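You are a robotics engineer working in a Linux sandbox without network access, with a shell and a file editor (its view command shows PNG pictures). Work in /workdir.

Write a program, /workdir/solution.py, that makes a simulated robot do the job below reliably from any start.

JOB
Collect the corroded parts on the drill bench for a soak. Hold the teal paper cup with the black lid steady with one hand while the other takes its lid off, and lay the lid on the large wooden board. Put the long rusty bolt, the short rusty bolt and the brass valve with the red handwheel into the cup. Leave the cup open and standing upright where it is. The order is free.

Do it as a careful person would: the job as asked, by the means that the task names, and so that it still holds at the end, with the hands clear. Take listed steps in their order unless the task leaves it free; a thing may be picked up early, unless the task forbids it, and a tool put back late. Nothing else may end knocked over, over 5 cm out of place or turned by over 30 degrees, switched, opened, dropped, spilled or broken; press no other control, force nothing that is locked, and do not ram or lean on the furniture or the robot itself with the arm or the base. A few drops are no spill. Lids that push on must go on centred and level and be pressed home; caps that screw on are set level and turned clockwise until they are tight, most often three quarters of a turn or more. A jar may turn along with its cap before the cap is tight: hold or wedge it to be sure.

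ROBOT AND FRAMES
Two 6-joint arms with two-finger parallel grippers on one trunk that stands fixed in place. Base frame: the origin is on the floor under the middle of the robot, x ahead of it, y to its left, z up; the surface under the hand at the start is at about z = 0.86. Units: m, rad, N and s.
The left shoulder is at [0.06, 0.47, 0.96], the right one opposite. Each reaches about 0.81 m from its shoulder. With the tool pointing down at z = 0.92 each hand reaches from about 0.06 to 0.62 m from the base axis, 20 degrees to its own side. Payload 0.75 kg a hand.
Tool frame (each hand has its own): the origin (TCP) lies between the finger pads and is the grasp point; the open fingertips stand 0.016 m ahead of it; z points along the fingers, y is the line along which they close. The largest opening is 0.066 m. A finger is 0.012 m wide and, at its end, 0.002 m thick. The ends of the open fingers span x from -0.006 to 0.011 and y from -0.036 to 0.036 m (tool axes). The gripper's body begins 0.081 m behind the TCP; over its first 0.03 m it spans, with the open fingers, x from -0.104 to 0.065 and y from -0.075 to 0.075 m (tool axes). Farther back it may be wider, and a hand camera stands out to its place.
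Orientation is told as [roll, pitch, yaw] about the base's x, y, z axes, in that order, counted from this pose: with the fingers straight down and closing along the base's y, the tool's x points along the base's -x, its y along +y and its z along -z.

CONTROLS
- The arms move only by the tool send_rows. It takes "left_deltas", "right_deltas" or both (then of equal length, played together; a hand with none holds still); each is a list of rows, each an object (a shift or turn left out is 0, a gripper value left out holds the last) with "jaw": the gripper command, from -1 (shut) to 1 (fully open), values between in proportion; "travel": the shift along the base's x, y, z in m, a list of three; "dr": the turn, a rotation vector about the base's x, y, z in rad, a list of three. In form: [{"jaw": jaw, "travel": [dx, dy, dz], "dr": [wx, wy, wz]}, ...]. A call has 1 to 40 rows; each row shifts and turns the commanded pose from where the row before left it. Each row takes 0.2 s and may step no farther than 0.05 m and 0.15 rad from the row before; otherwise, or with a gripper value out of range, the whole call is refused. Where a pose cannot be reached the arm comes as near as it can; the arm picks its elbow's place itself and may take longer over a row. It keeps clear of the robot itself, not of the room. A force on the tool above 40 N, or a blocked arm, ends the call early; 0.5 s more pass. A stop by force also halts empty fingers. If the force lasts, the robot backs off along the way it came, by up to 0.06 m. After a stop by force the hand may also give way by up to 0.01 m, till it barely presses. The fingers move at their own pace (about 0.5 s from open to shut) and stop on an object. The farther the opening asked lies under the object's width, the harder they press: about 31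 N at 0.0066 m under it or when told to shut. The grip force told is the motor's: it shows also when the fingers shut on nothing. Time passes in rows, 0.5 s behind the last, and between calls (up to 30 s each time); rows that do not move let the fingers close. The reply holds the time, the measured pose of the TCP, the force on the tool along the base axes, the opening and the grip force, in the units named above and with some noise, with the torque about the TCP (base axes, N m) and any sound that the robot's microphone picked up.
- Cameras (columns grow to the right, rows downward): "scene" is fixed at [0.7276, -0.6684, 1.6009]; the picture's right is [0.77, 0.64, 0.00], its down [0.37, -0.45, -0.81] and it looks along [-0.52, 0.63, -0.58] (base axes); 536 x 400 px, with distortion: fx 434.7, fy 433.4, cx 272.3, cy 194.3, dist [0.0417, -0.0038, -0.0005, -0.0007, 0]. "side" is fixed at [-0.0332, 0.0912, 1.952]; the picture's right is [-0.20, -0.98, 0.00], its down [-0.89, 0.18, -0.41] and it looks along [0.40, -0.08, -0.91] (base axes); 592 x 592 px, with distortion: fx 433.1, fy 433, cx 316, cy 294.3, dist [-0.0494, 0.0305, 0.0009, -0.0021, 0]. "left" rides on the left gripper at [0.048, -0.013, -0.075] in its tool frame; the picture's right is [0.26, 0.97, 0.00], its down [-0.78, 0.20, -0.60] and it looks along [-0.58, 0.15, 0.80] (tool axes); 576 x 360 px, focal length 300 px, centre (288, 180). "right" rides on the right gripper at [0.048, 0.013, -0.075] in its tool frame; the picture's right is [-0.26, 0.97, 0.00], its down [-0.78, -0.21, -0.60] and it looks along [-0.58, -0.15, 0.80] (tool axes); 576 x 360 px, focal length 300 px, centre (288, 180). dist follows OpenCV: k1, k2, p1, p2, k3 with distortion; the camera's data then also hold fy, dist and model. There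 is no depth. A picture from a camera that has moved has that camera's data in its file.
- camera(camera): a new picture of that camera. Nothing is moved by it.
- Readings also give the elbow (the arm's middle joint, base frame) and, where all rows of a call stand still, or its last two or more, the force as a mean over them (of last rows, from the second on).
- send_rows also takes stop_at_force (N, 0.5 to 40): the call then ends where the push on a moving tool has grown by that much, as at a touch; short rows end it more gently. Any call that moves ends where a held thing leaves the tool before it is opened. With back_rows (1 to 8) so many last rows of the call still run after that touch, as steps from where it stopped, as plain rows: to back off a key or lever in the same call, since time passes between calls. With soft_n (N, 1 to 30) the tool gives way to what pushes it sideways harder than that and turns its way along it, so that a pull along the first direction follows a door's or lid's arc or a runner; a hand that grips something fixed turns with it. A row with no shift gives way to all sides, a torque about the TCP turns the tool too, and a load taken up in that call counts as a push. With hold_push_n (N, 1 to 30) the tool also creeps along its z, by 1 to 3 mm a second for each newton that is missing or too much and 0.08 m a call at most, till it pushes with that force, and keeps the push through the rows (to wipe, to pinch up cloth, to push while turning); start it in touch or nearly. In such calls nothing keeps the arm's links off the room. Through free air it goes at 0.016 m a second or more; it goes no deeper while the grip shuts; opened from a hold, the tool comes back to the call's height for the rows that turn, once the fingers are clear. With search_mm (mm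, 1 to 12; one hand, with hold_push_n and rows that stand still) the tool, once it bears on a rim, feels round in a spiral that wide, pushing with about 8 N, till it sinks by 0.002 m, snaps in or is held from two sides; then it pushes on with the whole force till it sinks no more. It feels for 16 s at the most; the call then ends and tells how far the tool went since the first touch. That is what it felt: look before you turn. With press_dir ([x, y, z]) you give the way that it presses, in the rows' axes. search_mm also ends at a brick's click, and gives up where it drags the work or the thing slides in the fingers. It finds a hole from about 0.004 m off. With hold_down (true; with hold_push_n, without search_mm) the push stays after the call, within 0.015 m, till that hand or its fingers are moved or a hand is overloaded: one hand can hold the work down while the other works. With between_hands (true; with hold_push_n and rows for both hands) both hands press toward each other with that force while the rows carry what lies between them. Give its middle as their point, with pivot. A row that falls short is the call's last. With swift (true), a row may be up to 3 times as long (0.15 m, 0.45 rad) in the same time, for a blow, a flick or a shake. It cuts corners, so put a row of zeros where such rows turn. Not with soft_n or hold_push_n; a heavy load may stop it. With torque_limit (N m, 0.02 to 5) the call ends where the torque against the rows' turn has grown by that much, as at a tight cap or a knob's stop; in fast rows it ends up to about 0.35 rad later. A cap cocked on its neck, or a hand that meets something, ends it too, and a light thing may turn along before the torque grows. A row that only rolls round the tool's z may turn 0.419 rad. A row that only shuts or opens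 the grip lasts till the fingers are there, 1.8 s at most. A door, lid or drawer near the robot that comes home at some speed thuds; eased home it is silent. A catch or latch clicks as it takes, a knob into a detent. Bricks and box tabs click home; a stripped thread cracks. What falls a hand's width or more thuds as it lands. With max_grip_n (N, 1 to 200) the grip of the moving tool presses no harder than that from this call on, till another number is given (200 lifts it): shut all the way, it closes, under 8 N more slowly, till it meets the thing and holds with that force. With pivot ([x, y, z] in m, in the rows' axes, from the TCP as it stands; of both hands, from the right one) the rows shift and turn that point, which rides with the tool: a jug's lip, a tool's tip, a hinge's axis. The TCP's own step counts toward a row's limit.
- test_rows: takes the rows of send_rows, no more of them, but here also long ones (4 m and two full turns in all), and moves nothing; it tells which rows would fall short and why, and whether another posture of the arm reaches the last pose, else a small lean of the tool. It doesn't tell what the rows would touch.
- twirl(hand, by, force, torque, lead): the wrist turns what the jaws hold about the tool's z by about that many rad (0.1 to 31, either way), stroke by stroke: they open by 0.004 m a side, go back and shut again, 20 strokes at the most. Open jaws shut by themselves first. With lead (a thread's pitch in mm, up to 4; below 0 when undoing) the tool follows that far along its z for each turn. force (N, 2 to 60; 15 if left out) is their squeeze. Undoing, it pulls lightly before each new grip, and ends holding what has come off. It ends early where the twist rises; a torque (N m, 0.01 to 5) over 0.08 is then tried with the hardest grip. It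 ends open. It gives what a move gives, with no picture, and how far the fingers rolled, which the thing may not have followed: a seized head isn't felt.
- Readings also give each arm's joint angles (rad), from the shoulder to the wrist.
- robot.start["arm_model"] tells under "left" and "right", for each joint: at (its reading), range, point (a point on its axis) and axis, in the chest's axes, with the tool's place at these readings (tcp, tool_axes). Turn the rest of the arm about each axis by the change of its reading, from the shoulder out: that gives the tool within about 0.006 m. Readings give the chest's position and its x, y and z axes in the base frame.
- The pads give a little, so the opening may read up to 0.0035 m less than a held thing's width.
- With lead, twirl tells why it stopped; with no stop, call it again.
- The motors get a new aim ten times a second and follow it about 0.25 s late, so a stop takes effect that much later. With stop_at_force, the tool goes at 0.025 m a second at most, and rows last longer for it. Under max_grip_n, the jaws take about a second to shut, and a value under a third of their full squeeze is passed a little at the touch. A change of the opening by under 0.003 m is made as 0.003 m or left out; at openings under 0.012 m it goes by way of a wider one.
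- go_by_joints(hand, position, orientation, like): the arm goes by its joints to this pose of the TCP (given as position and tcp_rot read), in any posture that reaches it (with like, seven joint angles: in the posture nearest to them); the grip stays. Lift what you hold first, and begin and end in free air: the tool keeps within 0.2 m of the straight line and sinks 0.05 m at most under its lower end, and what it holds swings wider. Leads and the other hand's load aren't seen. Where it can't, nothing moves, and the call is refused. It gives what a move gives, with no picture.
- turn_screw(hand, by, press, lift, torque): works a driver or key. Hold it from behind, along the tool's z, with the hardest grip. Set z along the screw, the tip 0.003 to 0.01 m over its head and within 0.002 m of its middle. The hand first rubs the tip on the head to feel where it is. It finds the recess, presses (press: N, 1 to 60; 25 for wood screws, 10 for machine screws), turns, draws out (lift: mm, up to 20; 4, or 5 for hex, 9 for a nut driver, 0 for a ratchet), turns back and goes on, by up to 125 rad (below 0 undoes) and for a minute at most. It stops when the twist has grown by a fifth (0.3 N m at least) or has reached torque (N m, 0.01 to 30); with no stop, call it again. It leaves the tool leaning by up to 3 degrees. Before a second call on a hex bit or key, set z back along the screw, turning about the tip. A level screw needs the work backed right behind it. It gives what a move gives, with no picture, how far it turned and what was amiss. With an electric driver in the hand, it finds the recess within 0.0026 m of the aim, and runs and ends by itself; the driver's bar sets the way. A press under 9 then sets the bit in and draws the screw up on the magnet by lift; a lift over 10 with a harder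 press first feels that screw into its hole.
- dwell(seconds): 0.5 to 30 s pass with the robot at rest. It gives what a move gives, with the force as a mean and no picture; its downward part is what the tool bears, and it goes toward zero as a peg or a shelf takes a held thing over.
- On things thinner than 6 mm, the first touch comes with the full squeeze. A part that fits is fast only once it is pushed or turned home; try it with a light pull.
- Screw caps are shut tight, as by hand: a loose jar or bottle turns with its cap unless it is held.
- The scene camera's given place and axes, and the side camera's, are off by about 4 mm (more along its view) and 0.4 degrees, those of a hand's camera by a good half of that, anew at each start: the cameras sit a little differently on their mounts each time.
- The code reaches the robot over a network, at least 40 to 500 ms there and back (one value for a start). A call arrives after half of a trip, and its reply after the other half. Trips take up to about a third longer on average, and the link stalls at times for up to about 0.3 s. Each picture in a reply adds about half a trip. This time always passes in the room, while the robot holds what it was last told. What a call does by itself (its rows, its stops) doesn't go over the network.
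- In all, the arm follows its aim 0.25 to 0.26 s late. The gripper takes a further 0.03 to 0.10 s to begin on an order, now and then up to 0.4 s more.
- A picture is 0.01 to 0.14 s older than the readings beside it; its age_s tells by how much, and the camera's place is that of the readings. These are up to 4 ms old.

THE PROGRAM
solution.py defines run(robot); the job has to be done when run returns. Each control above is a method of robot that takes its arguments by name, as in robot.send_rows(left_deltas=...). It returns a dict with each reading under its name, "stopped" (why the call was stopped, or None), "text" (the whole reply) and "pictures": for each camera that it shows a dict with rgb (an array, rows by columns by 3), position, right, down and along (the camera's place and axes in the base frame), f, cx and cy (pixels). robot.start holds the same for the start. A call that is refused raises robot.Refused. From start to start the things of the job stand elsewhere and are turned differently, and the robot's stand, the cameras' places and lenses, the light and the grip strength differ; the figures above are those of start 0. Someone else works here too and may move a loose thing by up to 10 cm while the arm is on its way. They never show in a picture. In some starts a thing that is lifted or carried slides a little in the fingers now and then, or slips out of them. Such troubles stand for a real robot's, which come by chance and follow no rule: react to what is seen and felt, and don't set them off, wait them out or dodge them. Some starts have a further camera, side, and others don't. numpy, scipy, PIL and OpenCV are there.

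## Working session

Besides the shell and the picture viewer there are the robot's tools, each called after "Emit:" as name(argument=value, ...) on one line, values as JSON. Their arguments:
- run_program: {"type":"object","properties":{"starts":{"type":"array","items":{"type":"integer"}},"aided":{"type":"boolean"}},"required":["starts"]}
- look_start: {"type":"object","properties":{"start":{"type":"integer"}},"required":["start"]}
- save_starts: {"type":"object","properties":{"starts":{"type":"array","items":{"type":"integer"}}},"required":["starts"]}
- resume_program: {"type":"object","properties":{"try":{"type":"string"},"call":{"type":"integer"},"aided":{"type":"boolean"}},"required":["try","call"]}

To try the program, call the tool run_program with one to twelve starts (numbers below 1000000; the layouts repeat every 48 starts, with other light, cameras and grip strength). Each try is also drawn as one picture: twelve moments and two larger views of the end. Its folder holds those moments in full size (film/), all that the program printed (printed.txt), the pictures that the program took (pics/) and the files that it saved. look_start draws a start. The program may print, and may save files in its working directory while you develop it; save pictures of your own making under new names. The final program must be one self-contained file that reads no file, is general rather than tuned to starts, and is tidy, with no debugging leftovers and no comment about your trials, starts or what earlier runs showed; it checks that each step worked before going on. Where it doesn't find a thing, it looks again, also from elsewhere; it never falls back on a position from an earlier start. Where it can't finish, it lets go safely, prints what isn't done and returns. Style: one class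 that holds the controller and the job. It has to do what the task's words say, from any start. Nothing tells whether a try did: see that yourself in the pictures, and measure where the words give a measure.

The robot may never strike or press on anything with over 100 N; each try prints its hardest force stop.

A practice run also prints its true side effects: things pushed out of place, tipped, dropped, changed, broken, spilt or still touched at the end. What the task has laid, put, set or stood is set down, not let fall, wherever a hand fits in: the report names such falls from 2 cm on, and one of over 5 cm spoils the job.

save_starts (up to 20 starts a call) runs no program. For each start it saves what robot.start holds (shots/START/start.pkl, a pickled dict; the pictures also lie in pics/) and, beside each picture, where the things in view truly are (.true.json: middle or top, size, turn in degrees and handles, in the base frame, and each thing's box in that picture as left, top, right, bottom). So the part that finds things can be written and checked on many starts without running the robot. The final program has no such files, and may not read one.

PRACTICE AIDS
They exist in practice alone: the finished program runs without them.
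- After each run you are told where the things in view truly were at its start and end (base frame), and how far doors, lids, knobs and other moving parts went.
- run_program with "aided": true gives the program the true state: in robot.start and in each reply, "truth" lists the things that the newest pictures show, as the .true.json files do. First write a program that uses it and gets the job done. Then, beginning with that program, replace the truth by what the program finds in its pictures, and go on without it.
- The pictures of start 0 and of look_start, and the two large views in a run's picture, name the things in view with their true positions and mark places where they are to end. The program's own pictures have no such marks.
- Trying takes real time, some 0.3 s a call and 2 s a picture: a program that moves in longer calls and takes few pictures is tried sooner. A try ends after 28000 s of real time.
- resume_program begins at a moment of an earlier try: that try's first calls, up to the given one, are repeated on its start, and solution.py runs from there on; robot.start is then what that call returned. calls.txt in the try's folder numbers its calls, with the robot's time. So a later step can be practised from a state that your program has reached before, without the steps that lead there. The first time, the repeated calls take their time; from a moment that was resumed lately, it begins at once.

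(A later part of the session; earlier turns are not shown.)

```bash
cd /workdir && wc -l src/* && cat src/a_geometry.py src/d_controller.py
```

```text
  315 src/a_geometry.py
  240 src/b_vision.py
  246 src/c_things.py
  487 src/d_controller.py
  556 src/e_job.py
    4 src/z_run.py
 1848 total
"""Takes the lid off the paper cup, lays it on the board and puts the corroded parts into the cup.

The left hand holds the cup and the right hand does the rest. Both arms are first calibrated by
looking at the cup; from then on every pose is a true pose in the base frame (m, rad, N).
"""
import re
from contextlib import suppress
from functools import reduce
from itertools import chain, islice, product
from operator import attrgetter
from types import SimpleNamespace

import cv2
import numpy as np
from scipy.ndimage import map_coordinates
from scipy.optimize import least_squares
from scipy.spatial import cKDTree
from scipy.spatial.transform import Rotation

# ---------------------------------------------------------------------------------- the robot

UP = np.array([0.0, 0.0, 1.0])
SIDE = {"left": 1, "right": -1}
OTHER = {"left": "right", "right": "left"}
SHOULDER = {hand: np.array([0.06, 0.47 * side, 0.96]) for hand, side in SIDE.items()}
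UPPER_ARM, FOREARM, HAND = np.array([0.05955, 0.0, 0.3]), 0.3, 0.1998
# The joints stay inside their ranges and the elbow bent: a stretched arm misreads the force on its tool.
JOINT_LOW = np.array([-2.95, -1.71, 0.58, -2.95, -1.73, -2.95])
JOINT_HIGH = np.array([2.95, 1.12, 2.9, 2.95, 2.1, 2.95])
BENT = 0.95                             # with a straighter elbow the arm moves slowly
JOINT_SWEEP = np.array([0.6, 0.6, 0.45, 0.15, 0.2, 0.12])    # m that the hand moves for a rad
REST = np.array([0.0, -0.7, 1.7, 0.0, 1.9, 0.0])
TOOL_DOWN = np.diag([-1.0, 1.0, -1.0])
WIDE, TIP = 0.066, 0.016                # the full opening; the fingertips' lead on the TCP

# The right hand's camera in the tool frame (columns: right, down, along); the left is its mirror.
CAMERA_PLACE = np.array([0.0476, 0.0127, -0.0747])
CAMERA_AXES = np.array([[-0.256, -0.7758, -0.5767], [0.9667, -0.2054, -0.1528], [0.0, -0.5966, 0.8025]])
# Four edges of the open fingers in that camera: both ends (column, row, tool y) and the outer side.
FINGER_EDGES = (((175.3, 143.0, -0.0385), (116.9, 174.3, -0.044), 1),
                ((196.9, 175.2, -0.0345), (179.8, 259.6, -0.0355), -1),
                ((405.5, 88.4, 0.0385), (490.5, 94.6, 0.044), -1),
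                ((395.1, 135.8, 0.0345), (442.2, 224.3, 0.0355), 1))
# Sections of a finger (z, x from, x to, thickness) and the outline of the gripper's body.
FINGER = ((TIP, -0.006, 0.006, 0.003), (-0.002, -0.009, 0.01, 0.007),
          (-0.02, -0.0125, 0.0145, 0.012), (-0.05, -0.02, 0.023, 0.022))
GRIPPER = np.array([(x, y, z) for z, xs, ys in (
    (-0.081, (-0.025, 0.03), (-0.072, -0.036, 0.0, 0.036, 0.072)),
    (-0.125, (-0.025, 0.03), (-0.072, 0.072)),
    (-0.078, (0.063,), (-0.02, 0.0, 0.02)),
    (-0.105, (-0.104, -0.06), (-0.022, 0.0, 0.022)),
    (-0.14, (-0.12, -0.06, 0.05), (-0.025, 0.025))) for x in xs for y in ys])

# The estimate: for each arm its joint offsets and its camera's shift and turn; then the cup.
ARM_STATE = {"left": slice(0, 12), "right": slice(12, 24)}
CUP_STATE = slice(24, 29)
ARM_DOUBT = [0.02, 0.008, 0.005, 0.06, 0.04, 0.06, 0.0015, 0.0015, 0.003, 0.004, 0.004, 0.004]

# --------------------------------------------------------------------------------- the things

TABLE = 0.86
BENCH_COLOUR = (212, 184, 151)
CELL = 0.004                            # the step of the bench's map
MAP = np.stack(np.broadcast_arrays(np.arange(0.2, 0.88, CELL)[:, None], np.arange(-0.7, 1.0, CELL), TABLE), -1)
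# A cup's pose is the middle of the teal wall's foot and the lean of its axis: x, y, z, ax, ay.
CUP_FOOT, CUP_RADIUS, CUP_FLARE, CUP_WALL = TABLE + 0.0025, 0.0305, 0.0838, 0.155
CUP_GRIP, CUP_SQUASH = 14, 0.11         # the force that the cup is held with, and how it flattens it
CUP_GRIP_HEIGHT = TABLE + 0.028
CUP_LEAD = 0.015                        # how far the held cup's axis lies ahead of the TCP
CUP_RIM, LID_RADIUS, LID_TOP, LID_HEIGHT = 0.1595, 0.046, 0.041, 0.017
LID_DIP, LID_LEAD = 0.21, 0.045         # the fingers' dip under the lid; its middle's lead on the TCP
LID_JUT = 0.024                         # how far the loose lid is drawn over the rim
# The printed dots: five rows of twelve, every second row staggered, with a wider gap at the seam.
DOT_ROWS, DOT_RADIUS, DOT_FLARE = np.array([0.0168, 0.0371, 0.1059, 0.1262, 0.1465]), 0.03145, 0.0864
DOT_ANGLES = 0.5066 * (np.arange(12) + np.arange(5)[:, None] % 2 / 2)
# The parts, in the order in which they go in. Each lies along its x, a bolt's head foremost.
#   grip: how far from its middle it is gripped       wide: the opening to take and to release it with
#   held: the openings at which it is held            rolls: the turns about its length at which it can rest
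#   spot: its place in the cup, x toward the wheel    balls: its shape as (x, y, z, radius)
#   drums: its shape as (axis, from, to, radius, whether reddish)
PARTS = {"valve": SimpleNamespace(
    grip=0.024, wide=0.052, held=(0.022, 0.04), rolls=[0, 1.44, np.pi], spot=np.zeros(3),
    balls=np.array([(-0.022, 0, 0, 0.0155), (-0.008, 0, 0, 0.013), (0.008, 0, 0, 0.013), (0.022, 0, 0, 0.0155),
                    (0, 0, 0.017, 0.011)]
                   + [(0.0175 * np.cos(a), 0.0175 * np.sin(a), 0.038, 0.003) for a in np.arange(16) * np.pi / 8]),
    drums=[(0, -0.035, -0.022, 0.016, False), (0, 0.022, 0.035, 0.016, False), (0, -0.03, 0.03, 0.012, False),
           (2, 0.0, 0.022, 0.011, False), (2, 0.035, 0.041, 0.02, True)])}
PARTS.update({name: SimpleNamespace(
    grip=0.005, wide=0.034, held=(0.006, 0.024), rolls=[0], spot=np.array([0.005, 0.02 * side, 0]),
    balls=np.array([(x, 0, 0, 0.006) for x in np.linspace(0.005 - half, half - 0.011, count)]
                   + [(half - 0.007, 0, 0.001, 0.0095)]),
    drums=[(0, -half, half, 0.006, True), (0, half - 0.008, half, 0.0103, True)])
    for name, half, count, side in (("long bolt", 0.054, 16, 1), ("short bolt", 0.039, 11, -1))})
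BOARD_TOP, BOARD_SIZE = TABLE + 0.03, np.array([0.26, 0.15])
# The drill press as boxes about its spindle: base, table, vise, vise screw, chuck, head, feed lever.
DRILL = np.array([[-0.12, -0.095, TABLE, 0.2, 0.095, 0.897], [-0.085, -0.085, 1.025, 0.085, 0.085, 1.05],
                  [-0.08, -0.04, 1.0, 0.2, 0.04, 1.09], [-0.148, -0.032, 1.038, -0.08, 0.032, 1.102],
                  [-0.03, -0.03, 1.09, 0.2, 0.03, 1.3], [-0.08, -0.08, 1.27, 0.3, 0.08, 1.6],
                  [-0.092, -0.12, 1.19, 0.15, -0.08, 1.44]])
DRILL_PLACES = np.array(list(product(np.arange(0.52, 0.67, 0.01), np.arange(0.2, 0.9, 0.01), [0])))
DRILL_BACK = 0.3                        # how far its spindle stands behind the bench's front edge
CLUTTER = np.array([[0.2, -1, TABLE, 1, 1, TABLE + 0.06]])   # the layer in which loose things may lie
SEARCH_SPOTS = np.array(list(product((0.08, 0.22, 0.36), (-0.1, -0.3, 0.1, -0.48, 0.28))))    # from that edge
# The wall, the robot's mast and the bases of its arms.
ROOM = np.array([[0.86, -2, 0, 2, 2, 3], [-1, -0.12, 0, 0.0, 0.12, 3],
                 [-0.04, 0.37, 0, 0.14, 0.57, 1.0], [-0.04, -0.57, 0, 0.14, -0.37, 1.0]])


# ------------------------------------------------------------------------------------ geometry

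def norm(vector):
    return np.linalg.norm(vector, axis=-1)


def unit(vector):
    return vector / (norm(vector)[..., None] + 1e-12)


def turn(rotation_vector):
    return cv2.Rodrigues(np.array(rotation_vector, float))[0]


def turn_between(first, second):
    return Rotation.from_matrix(second @ first.T).as_rotvec()


def about_z(angle):
    c, s = np.cos(angle), np.sin(angle)
    return np.array([[c, -s, 0], [s, c, 0], [0, 0, 1]])


def about_y(angle):
    c, s = np.cos(angle), np.sin(angle)
    return np.array([[c, 0, s], [0, 1, 0], [-s, 0, c]])


def level(heading):
    """The level unit vector(s) of a heading."""
    return np.stack([np.cos(heading), np.sin(heading), np.zeros_like(heading)], -1)


def heading_of(vector):
    return np.arctan2(vector[1], vector[0])


def tool_axes(heading, dip, roll=0.0):
    """Fingers along the heading, dipping; at roll 0 they close level and the camera is below."""
    return about_z(heading) @ about_y(dip + np.pi / 2) @ about_z(roll)


def slope(function, at, step=1e-5):
    """The Jacobian of a function, by differences."""
    value = function(at)
    return np.stack([(function(at + step * e) - value) / step for e in np.eye(len(at))], -1)


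def forward(hand, q):
    """The TCP, the tool's axes and the elbow at the joint angles q."""
    base = about_z(q[0])
    elbow = SHOULDER[hand] + base @ about_y(q[1]) @ UPPER_ARM
    forearm = base @ about_y(q[1] + q[2])
    axes = forearm @ about_z(q[3]) @ about_y(q[4]) @ about_z(q[5])
    return elbow + FOREARM * forearm[:, 2] + HAND * axes[:, 2], axes, elbow


def inverse(hand, place, axes):
    """The joint angles of a pose, for each of the wrist's two postures that is within range."""
    wrist = place - HAND * axes[:, 2] - SHOULDER[hand]
    upper, crook = norm(UPPER_ARM), np.arctan2(UPPER_ARM[0], UPPER_ARM[2])
    cosine = (wrist @ wrist - upper ** 2 - FOREARM ** 2) / (2 * upper * FOREARM)
    if abs(cosine) > 1:
        return []
    bend = np.arccos(cosine)
    lean = (np.arctan2(norm(wrist[:2]), wrist[2]) - crook
            - np.arctan2(FOREARM * np.sin(bend), upper + FOREARM * cosine))
    arm = [heading_of(wrist), lean, bend + crook]
    m = (about_z(arm[0]) @ about_y(arm[1] + arm[2])).T @ axes
    both = [np.array(arm + [np.arctan2(s * m[1, 2], s * m[0, 2]), s * np.arccos(np.clip(m[2, 2], -1, 1)),
                            np.arctan2(s * m[2, 1], -s * m[2, 0])]) for s in (1, -1)]
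    return [q for q in both if np.all((q > JOINT_LOW) & (q < JOINT_HIGH))]


def straight(hand, q, place, axes, step=0.02, jump=0.4):
    """The joint path along a straight line from q to a pose, or None if the arm can't follow it."""
    start, start_axes, _ = forward(hand, q)
    twist = turn_between(start_axes, axes)
    count = int(max(norm(place - start) / step, norm(twist) / (5 * step))) + 1
    path = []
    for share in np.arange(1, count + 1) / count:
        near = [p for p in inverse(hand, start + share * (place - start), turn(share * twist) @ start_axes)
                if np.abs(p - q).max() < jump]
        if not near:
            return None
        q = near[0]
        path.append(q)
    return path


def joint_signs(hand):
    return np.array([-SIDE[hand], 1, 1, -SIDE[hand], 1, -SIDE[hand]])


def joint_play(hand, q):
    """By how much each motor's aim must lead the joint to move it down, and to move it up."""
    place, axes, _ = forward(hand, q)
    reach = norm((place - HAND * axes[:, 2] - SHOULDER[hand])[:2])
    return (np.array([-0.002, -0.095 * reach, -0.011, -0.003, -0.002, -0.003]),
            np.array([0.002, -0.012 * reach, 0.002, 0.003, 0.002, 0.003]))


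def finger_points(opening, side):
    return np.array([(x, side * (opening / 2 + y), z) for z, *xs, thick in FINGER for x in xs for y in (0, thick)])


def camera_mount(hand):
    mirror = np.diag([1, -SIDE[hand], 1])
    return mirror @ CAMERA_PLACE, mirror @ CAMERA_AXES @ np.diag([-SIDE[hand], 1, 1])


def camera_pose(hand, read_q, errors):
    """Where a hand's camera truly is, given the joint readings and that arm's estimated errors."""
    place, axes, _ = forward(hand, read_q + errors[:6])
    seat, seat_axes = camera_mount(hand)
    return place + axes @ (seat + seat_axes @ errors[6:9]), axes @ seat_axes @ turn(errors[9:])


def arm_balls(hand, q, opening, load=None):
    """The arm as balls (x, y, z, radius), with those of a load that are given in the tool frame."""
    place, axes, elbow = forward(hand, q)
    tool = np.vstack([finger_points(opening, 1), finger_points(opening, -1), GRIPPER])
    tool = np.c_[tool, np.zeros(len(tool))]
    if load is not None:
        tool = np.vstack([tool, load])
    wrist = place - HAND * axes[:, 2]
    links = np.vstack([np.linspace(elbow, wrist, 7), np.linspace(SHOULDER[hand], elbow, 5)[2:-1],
                       wrist + np.outer([0.045, 0.09], axes[:, 2])])
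    return np.vstack([np.c_[place + tool[:, :3] @ axes.T, tool[:, 3]], np.c_[links, np.full(len(links), 0.04)]])


def gap_to_boxes(balls, boxes):
    """The least gap between balls and upright boxes (low corner, high corner)."""
    if not len(boxes):
        return np.inf
    out = np.maximum(boxes[:, :3] - balls[:, None, :3], balls[:, None, :3] - boxes[:, 3:])
    return ((norm(np.maximum(out, 0)) + np.minimum(out.max(-1), 0)).min(1) - balls[:, 3]).min()


def gap_to_balls(balls, others):
    if not len(others):
        return np.inf
    return (norm(balls[:, None, :3] - others[:, :3]) - balls[:, None, 3] - others[:, 3]).min()


def least_circle(points, radii):
    """The middle and radius of the least level circle about these balls."""
    outline = points[:, None, :2] + radii[:, None, None] * level(np.arange(12) * np.pi / 6)[:, :2]
    middle, radius = cv2.minEnclosingCircle(np.float32(1000 * outline.reshape(-1, 2)))
    return np.r_[middle, 0] / 1000, radius / 1000


def cup_axes(cup):
    axis = unit(np.array([cup[3], cup[4], 1.0]))
    first = unit(np.cross([0, 1, 0], axis))
    return np.c_[first, np.cross(axis, first), axis]


def cup_frame(cup, squash):
    """The cup's axes as a grip flattens them; the squash is its direction, as long as its share."""
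    return (np.eye(3) - np.outer(squash, unit(squash))) @ cup_axes(cup)


def on_cup(cup, angle, height, radius=None, squash=0 * UP):
    """Points of the cup's wall, or at another radius about its axis."""
    radius = CUP_RADIUS + CUP_FLARE * height if radius is None else radius
    local = np.stack(np.broadcast_arrays(radius * np.cos(angle), radius * np.sin(angle), height), -1)
    return cup[:3] + local @ cup_frame(cup, squash).T


def gap_to_cup(balls, cup, height):
    local = (balls[:, :3] - cup[:3]) @ cup_axes(cup)
    aside = norm(local[:, :2]) - np.minimum(CUP_RADIUS + 0.1 * local[:, 2], LID_RADIUS)
    above = local[:, 2] - height
    inside = np.minimum(np.maximum(aside, above), 0)
    return (np.hypot(np.maximum(aside, 0), np.maximum(above, 0)) + inside - balls[:, 3]).min()


def cup_balls(cup):
    heights = np.linspace(0.03, CUP_RIM - 0.01, 5)
    return np.c_[on_cup(cup, 0, heights, 0), CUP_RADIUS + 0.004 + CUP_FLARE * heights]


def lid_balls(middle, axes):
    """The lid as a ring of balls in the plane of the first two axes."""
    return np.c_[middle + 0.035 * level(np.arange(10) * np.pi / 5) @ axes.T, np.full(10, 0.013)]


def part_pose(part):
    """The origin and axes of a part that rests on its support, rolled about its length."""
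    balls, axes = PARTS[part.name].balls, about_z(part.heading) @ turn([part.roll, 0, 0])
    return np.r_[part.place, part.support - (balls[:, :3] @ axes[2] - balls[:, 3]).min()], axes


def placed_balls(name, origin, axes):
    balls = PARTS[name].balls
    return np.c_[origin + balls[:, :3] @ axes.T, balls[:, 3]]
< truncated lines 314-533 >
...      for option in options for q in ([start] if from_here else inverse(hand, *option.poses[0]))]
        for cost, first, option in sorted(rated, key=lambda entry: entry[0]):
            if len(plans) >= keep and cost > sorted(plan.cost for plan in plans)[keep - 1]:
                break
            path = [first]
            for pose in option.poses[0 if from_here else 1:]:
                line = straight(hand, path[-1], *pose)
                if line is None:
                    break
                path += line
            else:
                elbow, wrist = np.abs(path).min(0)[[2, 4]]
                gap = min(self.clearance(hand, q, world) for q in path) if wrist > 0.12 else 0
                if gap > margin:
                    cost += 20 * max(0.025 - gap, 0) + 5 * max(0.35 - wrist, 0) + 4 * max(BENT - elbow, 0)
                    plans.append(SimpleNamespace(**{**vars(option), "cost": cost, "first": first}))
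        return sorted(plans, key=lambda plan: plan.cost)[:keep]

    def begin(self, hand, plans):
        """Brings the arm to the first pose of the best plan that it can get to."""
        return next((plan for plan in plans if self.swing(hand, plan.first)), None)

    # ---------------------------------------------------------------------------------- moving

    def call(self, control, **arguments):
        reply = getattr(self.robot, control)(**arguments)
        self.reading = {**self.reading, **reply}
        if reply["stopped"]:                    # a stop leaves both arms slack where they are
            self.aim = {hand: self.slack_aim(hand) for hand in SIDE}
        for sound in re.findall(r"heard:.*", reply["text"]):
            for word in re.findall(r"pop|snap", sound):
                self.lid_loose = word == "pop"
        return reply

    def slack_aim(self, hand):
        """The motors' aim at which they just bear the arm's weight."""
        return self.read_joints(hand) + np.mean(joint_play(hand, self.joints(hand)), 0)

    def lead(self, hand, lead, before, q):
        """The motors' lead on the joints that takes up their play for the step to q."""
        (down, up), step = joint_play(hand, q), q - before
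        return np.select([step > 4e-4, step < -4e-4], [np.maximum(lead, up), np.minimum(lead, down)], lead)

    def swing(self, hand, goal):
        """Goes to a posture through free air and comes to rest; tells whether it got there."""
        way = self.route(hand, goal)
        if way is None:
            return False
        for stop in way:
            start = self.joints(hand)
            legs = 1 + int(norm((stop - start) * JOINT_SWEEP) / 0.3)
            if not all(self.go_by_joints(hand, q) for q in np.linspace(start, stop, legs + 1)[1:]):
                return False
        self.call("dwell", seconds=0.5)
        return np.abs(self.joints(hand) - goal).max() < 0.15

    def go_by_joints(self, hand, q):
        """One straight move of the joints; by rows if the arm is stretched or the robot finds no way."""
        start = self.joints(hand)
        aim = q - self.errors(hand)[:6] + self.lead(hand, np.mean(joint_play(hand, q), 0), start, q)
        place, axes, _ = forward(hand, aim)
        if min(start[2], q[2]) > BENT:
            with suppress(self.robot.Refused):
                if self.call("go_by_joints", hand=hand, position=place.tolist(),
                             orientation=Rotation.from_matrix(axes @ TOOL_DOWN).as_euler("xyz").tolist(),
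                             like=np.insert(aim * joint_signs(hand), 2, 0).tolist())["stopped"]:
                    return False
                self.aim[hand] = aim
                return True
        steps = np.abs(q - start) / [0.05, 0.04, 0.05, 0.1, 0.1, 0.12]
        return self.follow(hand, np.linspace(start, q, 2 + int(steps.max()))[1:])

    def rest(self, hand):
        return np.abs(self.joints(hand) - REST).max() < 0.15 or self.swing(hand, REST)

    def follow(self, hand, path):
        """Moves along a joint path by rows; tells whether it ran to its end."""
        before, offsets, aims = self.joints(hand), self.errors(hand)[:6], []
        down, up = joint_play(hand, before)
        lead = np.clip(self.aim[hand] + offsets - before, 1.5 * down - 0.02, 1.5 * up + 0.02)
        for q in path:
            lead, before = self.lead(hand, lead, before, q), q
            aims.append(q - offsets + lead)
        return self.drive(hand, aims)

    def drive(self, hand, aims):
        """Takes the motors' aim through these joint angles."""
        rows = []
        for aim in aims:
            (start, start_axes, _), (place, axes, _) = forward(hand, self.aim[hand]), forward(hand, aim)
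            twist = turn_between(start_axes, axes)
            count = 1 + int(max(norm(place - start) / 0.045, norm(twist) / 0.14))
            rows += count * [{"travel": ((place - start) / count).tolist(), "dr": (twist / count).tolist()}]
            self.aim[hand] = aim
        return self.send(hand, rows + [{}])

    def relax(self, hand):
        """Takes off any push that the hand has built up against what it touches."""
        self.drive(hand, [self.slack_aim(hand)])

    def send(self, hand, rows, **options):
        return not any(self.call("send_rows", **{f"{hand}_deltas": rows[first:first + 40]}, **options)["stopped"]
                       for first in range(0, len(rows), 40))

    def glide(self, hand, place, axes=None, step=0.02, within=None):
        """Goes on a straight line to a pose, correcting till it is 'within' that of its place."""
        axes = self.pose(hand)[1] if axes is None else axes
        for _ in range(4):
            path = straight(hand, self.joints(hand), place, axes, step, 1.2)
            if path is None or not self.follow(hand, path):
                return False
            if within is None or norm(self.pose(hand)[0] - place) < within:
                break
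        return True

    def shift(self, hand, by, step=0.02):
        return self.glide(hand, self.pose(hand)[0] + by, step=step)

    def open(self, hand, opening=WIDE):
        self.send(hand, [{"jaw": min(2 * opening / WIDE - 1, 1)}, {}, {}], max_grip_n=200)

    def close(self, hand, force=200):
        """Shuts the fingers with at most this force and tells the opening."""
        any(self.send(hand, [{"jaw": -1}] + 4 * [{}], max_grip_n=force) for _ in range(2))
        for _ in range(6):
            before = self.opening(hand)
            self.send(hand, [{}])
            if abs(self.opening(hand) - before) < 0.0004:
                break
        return self.opening(hand)

    # ----------------------------------------------------------------------------- calibration

    def find_cup(self, views):
        """Sets the cup roughly from any view that shows it."""
        fits = [fit_cup_outline(view, guess, [0.04, 0.04, 0.002, 0.005, 0.005]) + (view,)
                for view in views for guess in cup_guesses(view)]
        fits = [(share + 0.3 * (view is views[0]), cup) for cup, share, view in fits if share > 0.15]
        if fits:
            self.state[CUP_STATE] = [*max(fits, key=lambda fit: fit[0])[1][:2], CUP_FOOT, 0, 0]
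            self.doubt_cup()
        return bool(fits)

    def calibrate(self, hand, count):
        """Looks at the cup from the postures that tell most about the arm's joint offsets."""
        def worth(q):
            def expected(state):
                place, axes = camera_pose(hand, q - self.errors(hand)[:6], state[ARM_STATE[hand]])
                cup = state[CUP_STATE]
                return np.r_[(cup[:3] - place) @ axes / 0.001, cup_axes(cup)[:, 2] @ axes / 0.003]
            jacobian = slope(expected, self.state)
            gain = np.linalg.slogdet(np.eye(6) + jacobian @ self.doubt @ jacobian.T)[1]
            return gain - 2.5 * norm((q - self.joints(hand)) * JOINT_SWEEP)

        sightings, been = 0, []
        for _ in range(2 * count + 2):
            options = []
            for distance in (0.24, 0.32, 0.4):
                if len(options) < 5:
                    options += [q for q in self.viewpoints(hand, self.cup[:3] + 0.085 * UP, (-0.7, -0.35, 0, 0.35, 0.7),
                                                           (0.25, 0.5, 0.75), (-1.5, -0.75, 0, 0.75, 1.5), distance)
                                if all(norm(q - p) > 0.7 for p in been)]
            for q in sorted(options, key=worth, reverse=True)[:8]:
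                if self.swing(hand, q):
                    break
            been.append(self.joints(hand))
            sightings += self.sight_cup(self.look(hand))
            if sightings == count:
                return True
        return False

    def calibrate_camera(self, hand):
        """Learns how the camera sits on its mount from where it sees the open fingers."""
        shifts = np.array([finger_edge_shifts(view) for view in self.views
                           if view.hand == hand and view.opening > WIDE - 0.001])
        for column, row in zip(shifts.T, finger_edge_slopes(hand)):
            seen = column[np.isfinite(column)]
            if len(seen) and np.sum(np.abs(seen - np.median(seen)) < 0.5) >= 2:
                self.learn(lambda state: row[None] @ state[ARM_STATE[hand]][6:], np.median(seen), np.eye(1), gate=16)

    # ------------------------------------------------------------------------ finding the things

    def past_cup(self, view):
        """A copy of a view, placed by the newest estimate, in which the cup counts as hidden."""
        view = SimpleNamespace(**{**vars(view), "hidden": view.hidden.copy(), "edge": self.edge, "cup": self.cup})
        self.place_view(view)
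        outline = on_cup(self.cup, np.arange(12)[:, None] * np.pi / 6, np.array([0, self.cup_height]),
                         np.array([CUP_RADIUS, LID_RADIUS]) + 0.008)
        paint_hull(view.hidden, project(view, outline))
        return view

    def find_drill(self):
        evidence = sum(drill_evidence(self.past_cup(view)) for view in self.views if view.hand != "right")
        places = DRILL_PLACES[evidence > evidence.max() - 0.001]
        self.drill, self.edge = np.r_[places.min(0), places.max(0)], places[:, 0].mean() - DRILL_BACK

    def notice(self, view):
        """Brings the wood's map and the parts' places up to date with a view."""
        view = self.past_cup(view)
        evidence = wood_evidence(view) * (1 if view.hand else 0.6)
        self.wood_votes = np.where(evidence != 0, 0.35 * self.wood_votes + evidence, self.wood_votes)
        wood = opened(closed(self.wood_votes > 0, 0.012), 0.044)
        wood |= self.board is not None and self.board > 0
        self.wood = np.minimum(distances(wood), 1) - np.minimum(distances(~wood), 1)
        for name, part in list(self.parts.items()):
            if view.hand and part.near and in_picture(view, part_pose(part)[0]):
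                fit = fit_part(view, [part])
                if fit.found > 0.3 and fit.missed < 0.3 * fit.found:
                    self.parts[name] = fit
                elif fit.missed > max(0.25, fit.found):
                    del self.parts[name]
        names = [name for name in self.wanted if name not in self.parts or view.hand and not self.parts[name].near]
        for name, fit in find_parts(view, names, self.wood).items():
            if all(gap_to_balls(part_balls(fit), part_balls(part)) > -0.006
                   for other, part in self.parts.items() if other != name and part.near):
                self.parts[name] = fit
        self.traces = find_traces(view, set(names) - set(self.parts), self.wood) + self.traces

    def look_at(self, place, distance=0.32, plumb=False):
        """A view down on a place (on the bench, if no height is given) by a free hand, from a new side."""
        target, options = np.r_[place, TABLE][:3], []
        dips, weight = ((1.25, 1.4, 1.55), 6) if plumb else ((0.9, 1.1, 1.4), 0.7)
        for hand in ("right",) if self.cup_held else SIDE:
            for q in self.viewpoints(hand, target, (-0.6, 0, 0.6), dips, (-2.4, -1.5, 0, 1.5, 2.4), distance, plumb):
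                eye = camera_pose(hand, q - self.errors(hand)[:6], self.errors(hand))[0]
                sight = np.c_[np.linspace(eye, target, 12), np.full(12, 0.04)]
                behind_cup = gap_to_cup(sight, self.cup, CUP_RIM) < 0
                stale = any(norm(view.place - eye) < 0.05 for view in self.views[-8:])
                way, slant = norm((q - self.joints(hand)) * JOINT_SWEEP), norm((eye - target)[:2]) / distance
                options.append((way + behind_cup + stale + 0.4 * (hand == "left") + weight * slant, hand, q))
        for _, hand, q in sorted(options, key=lambda option: option[0])[:6]:
            if self.swing(hand, q):
                view = self.look(hand)
                self.notice(view)
                if hand == "left":
                    self.rest("left")
                return view
        return None

    def survey(self, names, near=None):
        """Looks about till these parts have been seen from close by; tells whether they all were."""
        self.traces = []
        for camera in self.cameras:
            self.notice(self.look(camera))
        spots, visited = ([] if near is None else [near]) + list(SEARCH_SPOTS + [self.edge, 0]), []
        while spots and not all(name in self.parts and self.parts[name].near for name in names):
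            rough = [part for part in self.parts.values() if part.name in names and not part.near]
            known = visited + [part.place for part in self.parts.values()]
            traces = [place for place in self.traces if all(norm(place - other) > 0.06 for other in known)]
            visited.append(rough[0].place if rough else traces[0] if traces else spots.pop(0))
            self.look_at(visited[-1])
            if rough and self.parts[rough[0].name] is rough[0]:
                spots.insert(0, self.parts.pop(rough[0].name).place)
            spots = spots[:30 - len(visited)]
        return all(name in self.parts for name in names)

    def find_board(self):
        """Looks about for the board, and at it from close by."""
        for spot in [None, *(SEARCH_SPOTS[::-1] + [self.edge, 0])]:
            if spot is not None:
                self.look_at(spot, 0.36)
            if self.wood.max() > 0.045:
                self.look_at(MAP[self.wood > self.wood.max() - 0.01].mean(0), 0.36)
                self.board = fit_board(self.wood_votes)
                if self.board is not None:
                    self.wood = np.maximum(self.wood, self.board)
                    return True
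        return False

    def board_stays(self):
        """Looks whether the board still lies where it did, and fits it anew if not."""
        for camera in self.cameras + ["right"]:
            self.notice(self.look(camera))
        board = fit_board(self.wood_votes)
        if board is None or np.abs(board - self.board)[self.board > 0].max() < 0.025:
            return True
        self.board = board
        return False
```

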